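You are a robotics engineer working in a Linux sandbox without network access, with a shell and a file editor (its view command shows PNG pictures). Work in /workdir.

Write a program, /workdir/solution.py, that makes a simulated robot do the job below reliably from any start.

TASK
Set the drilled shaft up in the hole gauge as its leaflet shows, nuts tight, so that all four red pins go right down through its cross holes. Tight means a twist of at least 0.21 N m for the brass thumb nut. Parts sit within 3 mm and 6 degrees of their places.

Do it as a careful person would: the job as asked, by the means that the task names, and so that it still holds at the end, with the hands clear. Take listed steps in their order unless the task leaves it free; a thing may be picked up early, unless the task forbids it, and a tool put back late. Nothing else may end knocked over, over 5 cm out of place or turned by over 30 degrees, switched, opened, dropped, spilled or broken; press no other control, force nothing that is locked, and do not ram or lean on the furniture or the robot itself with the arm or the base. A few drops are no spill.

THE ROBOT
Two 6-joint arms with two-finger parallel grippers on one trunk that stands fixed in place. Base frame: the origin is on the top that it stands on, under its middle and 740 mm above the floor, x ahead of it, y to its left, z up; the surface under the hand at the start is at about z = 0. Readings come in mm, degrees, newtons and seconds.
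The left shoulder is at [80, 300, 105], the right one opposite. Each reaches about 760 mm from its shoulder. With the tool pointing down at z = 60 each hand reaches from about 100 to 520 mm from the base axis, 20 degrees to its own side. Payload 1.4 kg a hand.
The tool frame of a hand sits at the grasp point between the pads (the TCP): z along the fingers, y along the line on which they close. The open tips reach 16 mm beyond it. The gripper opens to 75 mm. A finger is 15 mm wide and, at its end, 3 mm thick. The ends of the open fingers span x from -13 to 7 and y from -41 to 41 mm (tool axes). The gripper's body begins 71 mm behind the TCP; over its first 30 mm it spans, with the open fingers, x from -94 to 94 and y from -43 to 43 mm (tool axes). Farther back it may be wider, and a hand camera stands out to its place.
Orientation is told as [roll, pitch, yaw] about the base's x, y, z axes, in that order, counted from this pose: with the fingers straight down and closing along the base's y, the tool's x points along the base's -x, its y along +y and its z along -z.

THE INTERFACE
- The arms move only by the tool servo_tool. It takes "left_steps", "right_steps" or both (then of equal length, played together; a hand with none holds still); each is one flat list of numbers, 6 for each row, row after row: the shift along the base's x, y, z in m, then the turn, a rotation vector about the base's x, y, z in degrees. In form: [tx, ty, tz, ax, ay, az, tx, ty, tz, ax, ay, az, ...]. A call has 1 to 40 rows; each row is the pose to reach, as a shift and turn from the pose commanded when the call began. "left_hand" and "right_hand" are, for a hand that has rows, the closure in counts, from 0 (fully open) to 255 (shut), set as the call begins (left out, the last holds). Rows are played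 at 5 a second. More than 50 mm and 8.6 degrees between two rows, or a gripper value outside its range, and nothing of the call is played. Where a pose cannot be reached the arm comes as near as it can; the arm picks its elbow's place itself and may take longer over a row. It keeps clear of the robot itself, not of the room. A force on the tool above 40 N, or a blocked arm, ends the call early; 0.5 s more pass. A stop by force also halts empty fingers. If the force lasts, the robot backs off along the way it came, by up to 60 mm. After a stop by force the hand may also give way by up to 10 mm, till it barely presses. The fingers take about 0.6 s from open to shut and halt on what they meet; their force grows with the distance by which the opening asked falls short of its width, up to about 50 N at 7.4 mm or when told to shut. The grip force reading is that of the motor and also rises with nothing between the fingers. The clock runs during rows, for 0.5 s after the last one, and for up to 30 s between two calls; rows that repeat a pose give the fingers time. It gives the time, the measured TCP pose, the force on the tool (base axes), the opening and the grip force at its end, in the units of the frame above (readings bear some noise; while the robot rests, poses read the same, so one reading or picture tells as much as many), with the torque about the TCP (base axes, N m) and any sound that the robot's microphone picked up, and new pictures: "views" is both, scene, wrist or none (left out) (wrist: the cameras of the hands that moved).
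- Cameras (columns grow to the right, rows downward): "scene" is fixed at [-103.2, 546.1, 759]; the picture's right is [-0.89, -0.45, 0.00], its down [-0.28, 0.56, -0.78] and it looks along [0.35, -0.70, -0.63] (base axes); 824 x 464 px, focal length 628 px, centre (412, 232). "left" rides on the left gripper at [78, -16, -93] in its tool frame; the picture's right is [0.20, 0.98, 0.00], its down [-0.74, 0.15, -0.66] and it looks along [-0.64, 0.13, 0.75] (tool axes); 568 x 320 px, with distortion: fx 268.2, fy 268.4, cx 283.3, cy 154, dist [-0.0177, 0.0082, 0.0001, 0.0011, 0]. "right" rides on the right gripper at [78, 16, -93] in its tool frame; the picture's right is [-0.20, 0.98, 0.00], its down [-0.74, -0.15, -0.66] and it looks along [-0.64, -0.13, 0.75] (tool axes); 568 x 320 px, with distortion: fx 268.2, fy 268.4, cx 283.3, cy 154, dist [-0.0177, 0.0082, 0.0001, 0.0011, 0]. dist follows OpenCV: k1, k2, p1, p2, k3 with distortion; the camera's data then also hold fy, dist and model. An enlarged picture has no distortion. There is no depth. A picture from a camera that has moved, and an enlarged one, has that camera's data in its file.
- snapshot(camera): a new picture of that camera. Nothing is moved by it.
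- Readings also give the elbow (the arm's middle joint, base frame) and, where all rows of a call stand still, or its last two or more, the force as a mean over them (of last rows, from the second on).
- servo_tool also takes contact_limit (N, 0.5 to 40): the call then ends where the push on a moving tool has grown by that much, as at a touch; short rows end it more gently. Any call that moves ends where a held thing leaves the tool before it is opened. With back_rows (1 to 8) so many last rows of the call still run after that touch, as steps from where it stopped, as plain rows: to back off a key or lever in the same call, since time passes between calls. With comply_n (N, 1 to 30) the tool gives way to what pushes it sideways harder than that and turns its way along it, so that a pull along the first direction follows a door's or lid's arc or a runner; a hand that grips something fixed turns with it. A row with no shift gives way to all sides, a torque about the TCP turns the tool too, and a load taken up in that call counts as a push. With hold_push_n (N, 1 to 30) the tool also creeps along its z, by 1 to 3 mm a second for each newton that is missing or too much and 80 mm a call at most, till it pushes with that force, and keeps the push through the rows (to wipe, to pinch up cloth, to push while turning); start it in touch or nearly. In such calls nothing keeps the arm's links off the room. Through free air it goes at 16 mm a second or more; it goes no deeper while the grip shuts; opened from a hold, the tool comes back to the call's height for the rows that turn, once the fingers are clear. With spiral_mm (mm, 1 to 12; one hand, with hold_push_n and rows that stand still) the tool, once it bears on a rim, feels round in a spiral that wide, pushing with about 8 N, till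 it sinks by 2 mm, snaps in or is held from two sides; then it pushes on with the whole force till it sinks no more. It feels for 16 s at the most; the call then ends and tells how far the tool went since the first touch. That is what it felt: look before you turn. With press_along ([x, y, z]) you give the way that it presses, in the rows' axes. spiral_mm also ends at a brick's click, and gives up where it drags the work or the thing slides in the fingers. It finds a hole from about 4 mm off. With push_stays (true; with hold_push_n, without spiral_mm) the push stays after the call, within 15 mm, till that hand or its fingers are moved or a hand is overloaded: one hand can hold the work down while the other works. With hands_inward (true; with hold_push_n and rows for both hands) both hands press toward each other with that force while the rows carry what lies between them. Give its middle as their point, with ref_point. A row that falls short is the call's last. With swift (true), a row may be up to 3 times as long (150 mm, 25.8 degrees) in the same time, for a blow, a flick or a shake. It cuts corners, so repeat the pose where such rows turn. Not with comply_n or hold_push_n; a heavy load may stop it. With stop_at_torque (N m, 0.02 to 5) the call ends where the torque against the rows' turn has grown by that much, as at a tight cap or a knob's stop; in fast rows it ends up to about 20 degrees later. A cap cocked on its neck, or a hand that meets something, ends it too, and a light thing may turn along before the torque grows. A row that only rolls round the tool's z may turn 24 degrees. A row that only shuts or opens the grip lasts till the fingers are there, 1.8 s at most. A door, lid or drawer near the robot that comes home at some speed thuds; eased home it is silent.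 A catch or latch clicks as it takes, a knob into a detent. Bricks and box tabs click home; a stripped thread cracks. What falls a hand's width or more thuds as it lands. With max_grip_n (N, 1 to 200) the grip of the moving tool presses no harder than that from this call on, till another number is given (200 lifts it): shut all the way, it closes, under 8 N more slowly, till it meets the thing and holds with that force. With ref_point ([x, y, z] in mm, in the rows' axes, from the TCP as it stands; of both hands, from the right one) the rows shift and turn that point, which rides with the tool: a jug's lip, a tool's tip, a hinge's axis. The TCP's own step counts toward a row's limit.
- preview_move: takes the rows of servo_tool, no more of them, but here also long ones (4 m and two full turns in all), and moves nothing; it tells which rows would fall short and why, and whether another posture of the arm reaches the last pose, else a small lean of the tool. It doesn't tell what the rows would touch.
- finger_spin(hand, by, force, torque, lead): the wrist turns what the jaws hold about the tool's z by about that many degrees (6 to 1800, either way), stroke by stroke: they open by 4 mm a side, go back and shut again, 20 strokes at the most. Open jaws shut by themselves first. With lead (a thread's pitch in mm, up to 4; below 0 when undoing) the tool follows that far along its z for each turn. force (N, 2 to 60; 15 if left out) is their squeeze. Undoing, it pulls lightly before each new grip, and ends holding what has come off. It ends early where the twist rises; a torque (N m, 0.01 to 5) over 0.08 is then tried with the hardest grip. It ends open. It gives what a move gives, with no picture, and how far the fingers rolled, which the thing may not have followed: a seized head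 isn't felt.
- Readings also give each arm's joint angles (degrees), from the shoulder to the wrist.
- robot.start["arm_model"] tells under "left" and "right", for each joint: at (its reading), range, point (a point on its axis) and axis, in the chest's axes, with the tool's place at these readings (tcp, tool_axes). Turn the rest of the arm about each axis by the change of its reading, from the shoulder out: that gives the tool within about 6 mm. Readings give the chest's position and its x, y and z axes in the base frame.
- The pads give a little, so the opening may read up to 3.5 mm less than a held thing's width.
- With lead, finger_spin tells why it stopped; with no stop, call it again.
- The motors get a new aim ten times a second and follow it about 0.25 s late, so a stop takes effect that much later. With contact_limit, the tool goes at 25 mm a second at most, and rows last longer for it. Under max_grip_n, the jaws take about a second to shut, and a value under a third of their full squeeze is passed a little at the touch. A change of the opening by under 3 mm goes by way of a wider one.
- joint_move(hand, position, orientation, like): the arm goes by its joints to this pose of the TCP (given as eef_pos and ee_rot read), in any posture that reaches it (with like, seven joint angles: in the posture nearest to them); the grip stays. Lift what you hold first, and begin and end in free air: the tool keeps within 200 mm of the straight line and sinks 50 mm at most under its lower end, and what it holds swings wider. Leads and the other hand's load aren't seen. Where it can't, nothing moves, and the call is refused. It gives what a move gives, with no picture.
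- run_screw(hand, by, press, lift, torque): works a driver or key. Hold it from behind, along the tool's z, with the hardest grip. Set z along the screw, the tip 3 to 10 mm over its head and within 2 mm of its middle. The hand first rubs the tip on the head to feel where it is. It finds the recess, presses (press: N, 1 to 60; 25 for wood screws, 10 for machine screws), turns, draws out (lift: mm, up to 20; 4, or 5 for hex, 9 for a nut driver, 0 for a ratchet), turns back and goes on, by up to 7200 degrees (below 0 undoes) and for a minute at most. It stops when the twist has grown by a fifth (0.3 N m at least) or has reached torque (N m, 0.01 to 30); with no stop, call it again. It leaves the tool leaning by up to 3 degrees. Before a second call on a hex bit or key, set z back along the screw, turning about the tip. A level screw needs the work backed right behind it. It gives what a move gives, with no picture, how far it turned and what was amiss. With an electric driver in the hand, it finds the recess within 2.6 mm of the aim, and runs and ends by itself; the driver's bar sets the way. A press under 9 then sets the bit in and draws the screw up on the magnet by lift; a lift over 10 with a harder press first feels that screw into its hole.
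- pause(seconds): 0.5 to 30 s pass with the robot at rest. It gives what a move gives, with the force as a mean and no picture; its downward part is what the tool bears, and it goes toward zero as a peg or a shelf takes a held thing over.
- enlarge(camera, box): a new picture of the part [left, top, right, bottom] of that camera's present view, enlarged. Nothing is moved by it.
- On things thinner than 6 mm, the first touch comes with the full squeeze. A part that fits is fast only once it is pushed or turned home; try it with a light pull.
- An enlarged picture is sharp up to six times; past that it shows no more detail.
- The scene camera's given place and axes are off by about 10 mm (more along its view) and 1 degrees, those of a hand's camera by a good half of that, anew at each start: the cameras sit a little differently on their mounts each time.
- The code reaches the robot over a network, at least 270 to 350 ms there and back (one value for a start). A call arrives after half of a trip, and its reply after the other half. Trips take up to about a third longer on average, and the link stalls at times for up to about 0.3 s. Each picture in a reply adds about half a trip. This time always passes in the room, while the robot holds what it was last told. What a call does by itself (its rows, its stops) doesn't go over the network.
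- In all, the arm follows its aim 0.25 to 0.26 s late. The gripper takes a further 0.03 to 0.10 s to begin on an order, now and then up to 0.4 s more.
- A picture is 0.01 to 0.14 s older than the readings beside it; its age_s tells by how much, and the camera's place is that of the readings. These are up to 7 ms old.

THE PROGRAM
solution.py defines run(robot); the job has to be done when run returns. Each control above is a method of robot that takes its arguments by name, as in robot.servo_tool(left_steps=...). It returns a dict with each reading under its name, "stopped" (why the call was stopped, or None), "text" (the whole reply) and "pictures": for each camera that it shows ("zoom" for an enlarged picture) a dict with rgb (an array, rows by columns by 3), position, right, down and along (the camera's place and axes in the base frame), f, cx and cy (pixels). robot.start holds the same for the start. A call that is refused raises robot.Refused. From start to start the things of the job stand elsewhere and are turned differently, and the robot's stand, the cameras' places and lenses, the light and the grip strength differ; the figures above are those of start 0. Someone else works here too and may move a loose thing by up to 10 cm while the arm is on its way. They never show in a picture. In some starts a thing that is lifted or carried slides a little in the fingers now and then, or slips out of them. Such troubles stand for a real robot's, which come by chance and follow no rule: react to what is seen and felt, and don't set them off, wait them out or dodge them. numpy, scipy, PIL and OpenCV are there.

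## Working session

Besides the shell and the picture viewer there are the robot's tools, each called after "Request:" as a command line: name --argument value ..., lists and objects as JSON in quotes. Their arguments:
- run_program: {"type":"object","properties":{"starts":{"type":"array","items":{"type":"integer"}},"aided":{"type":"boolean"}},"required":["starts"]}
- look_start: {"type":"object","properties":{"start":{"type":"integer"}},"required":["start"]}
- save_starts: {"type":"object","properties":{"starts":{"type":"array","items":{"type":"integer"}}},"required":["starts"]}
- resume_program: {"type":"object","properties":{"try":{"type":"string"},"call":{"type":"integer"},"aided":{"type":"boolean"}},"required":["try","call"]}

Start 0 reads:
clock: 0.0
left_eef_pos: [397.6, 296.3, 111.5]
left_ee_rot: [-0.2, 0.9, 0.2]
left_ft_force: [-0.1, -0.4, -0.2]
left_moment: [-0.01, -0.01, 0.0]
left_gripper_width: 75.0
left_finger_force: 0.1
left_joint angles: [0.5, 25.4, 0.0, 76.7, 78.8, 89.8, 0.6]
left_elbow: [195.0, 297.8, 345.2]
right_eef_pos: [397.2, -296.2, 118.8]
right_ee_rot: [0.3, 1.9, -0.2]
right_ft_force: [-0.1, -0.1, -0.9]
right_moment: [-0.01, 0.0, -0.01]
right_gripper_width: 75.0
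right_finger_force: 0.0
right_joint angles: [0.4, 26.3, 0.0, 73.8, 81.7, 89.7, 0.7]
right_elbow: [199.7, -302.5, 343.6]
chest position: [0.0, 0.0, 105.0]
chest axes: [[1.0, 0.0, 0.0], [0.0, 1.0, 0.0], [0.0, 0.0, 1.0]]
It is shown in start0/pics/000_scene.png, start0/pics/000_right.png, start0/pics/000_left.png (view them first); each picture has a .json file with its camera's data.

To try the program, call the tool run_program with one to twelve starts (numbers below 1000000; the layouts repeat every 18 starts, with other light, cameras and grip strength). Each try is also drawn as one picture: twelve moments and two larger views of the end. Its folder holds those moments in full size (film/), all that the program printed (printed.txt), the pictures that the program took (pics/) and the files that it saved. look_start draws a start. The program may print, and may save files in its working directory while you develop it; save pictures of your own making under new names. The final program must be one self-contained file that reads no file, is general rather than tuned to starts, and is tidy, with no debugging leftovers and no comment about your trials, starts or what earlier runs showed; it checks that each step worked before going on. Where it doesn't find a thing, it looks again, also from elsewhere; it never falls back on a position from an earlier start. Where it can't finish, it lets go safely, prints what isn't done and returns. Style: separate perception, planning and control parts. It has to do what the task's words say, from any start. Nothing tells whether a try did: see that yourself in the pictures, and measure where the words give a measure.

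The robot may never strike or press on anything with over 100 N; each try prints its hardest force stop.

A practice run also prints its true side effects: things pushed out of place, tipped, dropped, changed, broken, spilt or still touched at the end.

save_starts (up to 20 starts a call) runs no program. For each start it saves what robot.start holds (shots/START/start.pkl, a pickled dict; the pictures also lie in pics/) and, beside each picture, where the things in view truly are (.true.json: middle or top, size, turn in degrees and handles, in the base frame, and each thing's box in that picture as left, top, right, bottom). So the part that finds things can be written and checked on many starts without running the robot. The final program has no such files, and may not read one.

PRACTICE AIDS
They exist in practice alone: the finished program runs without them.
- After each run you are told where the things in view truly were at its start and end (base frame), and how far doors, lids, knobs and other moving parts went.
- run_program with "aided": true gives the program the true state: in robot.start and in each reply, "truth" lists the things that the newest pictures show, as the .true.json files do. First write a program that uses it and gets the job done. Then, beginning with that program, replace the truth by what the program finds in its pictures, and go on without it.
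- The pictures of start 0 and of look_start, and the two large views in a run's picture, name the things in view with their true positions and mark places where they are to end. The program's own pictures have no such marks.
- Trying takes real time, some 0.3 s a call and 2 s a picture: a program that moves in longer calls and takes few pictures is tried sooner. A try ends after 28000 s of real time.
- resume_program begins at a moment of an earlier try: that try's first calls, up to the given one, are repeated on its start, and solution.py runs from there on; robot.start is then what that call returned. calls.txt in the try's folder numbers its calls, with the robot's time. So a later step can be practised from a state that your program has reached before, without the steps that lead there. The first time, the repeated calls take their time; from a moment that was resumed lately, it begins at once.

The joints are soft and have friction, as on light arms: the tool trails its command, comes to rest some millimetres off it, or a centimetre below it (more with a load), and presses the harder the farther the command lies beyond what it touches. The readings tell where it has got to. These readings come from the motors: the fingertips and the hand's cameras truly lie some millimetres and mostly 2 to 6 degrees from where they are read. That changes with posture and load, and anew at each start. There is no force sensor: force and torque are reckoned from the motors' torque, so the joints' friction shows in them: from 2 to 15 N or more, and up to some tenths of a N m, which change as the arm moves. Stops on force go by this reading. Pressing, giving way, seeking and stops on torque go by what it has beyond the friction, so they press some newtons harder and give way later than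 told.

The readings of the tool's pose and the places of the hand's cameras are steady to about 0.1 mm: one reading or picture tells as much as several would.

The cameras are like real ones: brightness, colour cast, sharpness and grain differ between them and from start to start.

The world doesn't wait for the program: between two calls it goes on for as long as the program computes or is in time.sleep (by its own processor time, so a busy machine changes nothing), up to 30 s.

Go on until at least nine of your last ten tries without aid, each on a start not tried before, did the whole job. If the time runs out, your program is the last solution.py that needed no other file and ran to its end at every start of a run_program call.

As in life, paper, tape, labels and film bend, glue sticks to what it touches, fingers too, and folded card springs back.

```bash
cd /workdir; ls -laR . | head -50; cat start0/pics/*.json
```

```text
.:
total 16
drwxr-xr-x  4 agent agent 4096 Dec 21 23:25 .
drwxr-xr-x 22 root  root  4096 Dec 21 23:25 ..
drwxr-xr-x  2 agent agent 4096 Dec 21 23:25 pics
drwxr-xr-x  3 agent agent 4096 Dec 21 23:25 start0

./pics:
total 8
drwxr-xr-x 2 agent agent 4096 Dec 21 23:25 .
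drwxr-xr-x 4 agent agent 4096 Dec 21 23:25 ..

./start0:
total 12
drwxr-xr-x 3 agent agent 4096 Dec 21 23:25 .
drwxr-xr-x 4 agent agent 4096 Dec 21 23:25 ..
drwxr-xr-x 2 agent agent 4096 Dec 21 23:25 pics

./start0/pics:
total 1016
drwxr-xr-x 2 agent agent   4096 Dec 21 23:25 .
drwxr-xr-x 3 agent agent   4096 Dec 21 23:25 ..
-rw-r--r-- 1 agent agent    273 Jan  1  1970 000_left.json
-rw-r--r-- 1 agent agent 229050 Jan  1  1970 000_left.png
-rw-r--r-- 1 agent agent    276 Jan  1  1970 000_right.json
-rw-r--r-- 1 agent agent 240041 Jan  1  1970 000_right.png
-rw-r--r-- 1 agent agent    197 Jan  1  1970 000_scene.json
-rw-r--r-- 1 agent agent 545297 Jan  1  1970 000_scene.png
{"position": [322.2, 280.1, 207.4], "right": [-0.207, 0.9784, -0.0004], "down": [0.7475, 0.1584, 0.6451], "along": [0.6311, 0.1331, -0.7641], "f": 268.2, "cx": 283.3, "cy": 154.0, "fy": 268.4, "dist": [-0.0177, 0.0082, 0.0001, 0.0011, 0], "model": "radial", "age_s": 0.018}{"position": [323.3, -279.6, 214.7], "right": [0.2061, 0.9785, -0.0027], "down": [0.7588, -0.1582, 0.6319], "along": [0.6178, -0.1322, -0.7751], "f": 268.2, "cx": 283.3, "cy": 154.0, "fy": 268.4, "dist": [-0.0177, 0.0082, 0.0001, 0.0011, 0], "model": "radial", "age_s": 0.031}{"position": [-103.2, 546.1, 759.0], "right": [-0.8946, -0.4468, 0.0], "down": [-0.2795, 0.5597, -0.7801], "along": [0.3485, -0.6979, -0.6256], "f": 628.5, "cx": 412.0, "cy": 232.0, "age_s": 0.066}
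```

View /workdir/start0/pics/000_scene.png

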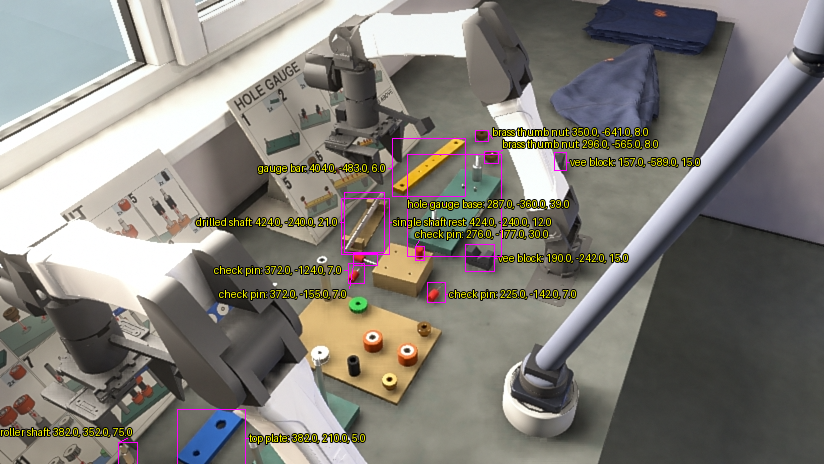

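View /workdir/start0/pics/000_right.png

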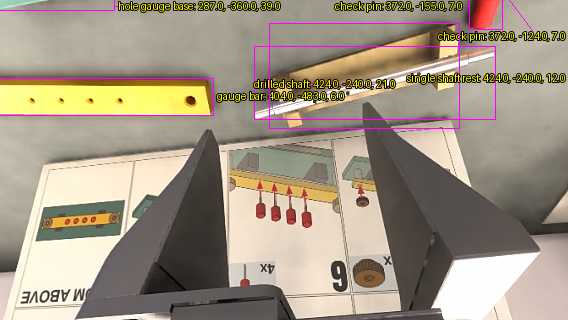

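View /workdir/start0/pics/000_left.png

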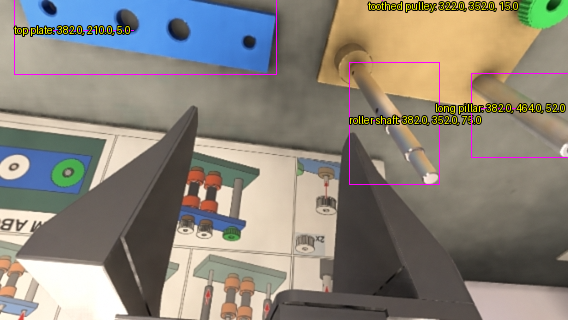

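Request:
save_starts --starts '[0,1,2,3,4,5,6,7,8,9,10,11,12,13,14,15,16,17]'

```text
shots/0: start.pkl, pics/000_scene.true.json, pics/000_right.true.json, pics/000_left.true.json
shots/1: start.pkl, pics/000_scene.true.json, pics/000_right.true.json, pics/000_left.true.json
shots/2: start.pkl, pics/000_scene.true.json, pics/000_right.true.json, pics/000_left.true.json
shots/3: start.pkl, pics/000_scene.true.json, pics/000_right.true.json, pics/000_left.true.json
shots/4: start.pkl, pics/000_scene.true.json, pics/000_right.true.json, pics/000_left.true.json
shots/5: start.pkl, pics/000_scene.true.json, pics/000_right.true.json, pics/000_left.true.json
shots/6: start.pkl, pics/000_scene.true.json, pics/000_right.true.json, pics/000_left.true.json
shots/7: start.pkl, pics/000_scene.true.json, pics/000_right.true.json, pics/000_left.true.json
shots/8: start.pkl, pics/000_scene.true.json, pics/000_right.true.json, pics/000_left.true.json
shots/9: start.pkl, pics/000_scene.true.json, pics/000_right.true.json, pics/000_left.true.json
shots/10: start.pkl, pics/000_scene.true.json, pics/000_right.true.json, pics/000_left.true.json
shots/11: start.pkl, pics/000_scene.true.json, pics/000_right.true.json, pics/000_left.true.json
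shots/12: start.pkl, pics/000_scene.true.json, pics/000_right.true.json, pics/000_left.true.json
shots/13: start.pkl, pics/000_scene.true.json, pics/000_right.true.json, pics/000_left.true.json
shots/14: start.pkl, pics/000_scene.true.json, pics/000_right.true.json, pics/000_left.true.json
shots/15: start.pkl, pics/000_scene.true.json, pics/000_right.true.json, pics/000_left.true.json
shots/16: start.pkl, pics/000_scene.true.json, pics/000_right.true.json, pics/000_left.true.json
shots/17: start.pkl, pics/000_scene.true.json, pics/000_right.true.json, pics/000_left.true.json
```

```bash
cd /workdir; ls -R shots | head -40; nproc; free -g; python3 -V; python3 -c "import cv2,scipy,numpy;print(cv2.__version__,scipy.__version__,numpy.__version__)"; pip list 2>/dev/null
```

```text
shots:
0
1
10
11
12
13
14
15
16
17
2
3
4
5
6
7
8
9

shots/0:
pics
start.pkl

shots/0/pics:
000_left.json
000_left.png
000_left.true.json
000_right.json
000_right.png
000_right.true.json
000_scene.json
000_scene.png
000_scene.true.json

shots/1:
pics
start.pkl

shots/1/pics:
2
               total        used        free      shared  buff/cache   available
Mem:               3           0           3           0           0           3
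Swap:              0           0           0
Python 3.13.15
4.12.0 1.16.1 2.3.5
```

```bash
cd /workdir; python3 -c "
from PIL import Image
for k in range(3):
    W=Image.new('RGB',(824*2,464*3))
    for i in range(6):
        W.paste(Image.open(f'shots/{k*6+i}/pics/000_scene.png'),((i%2)*824,(i//2)*464))
    W.save(f'pics/m{k}.png')
"
```

```text
(no output)
```

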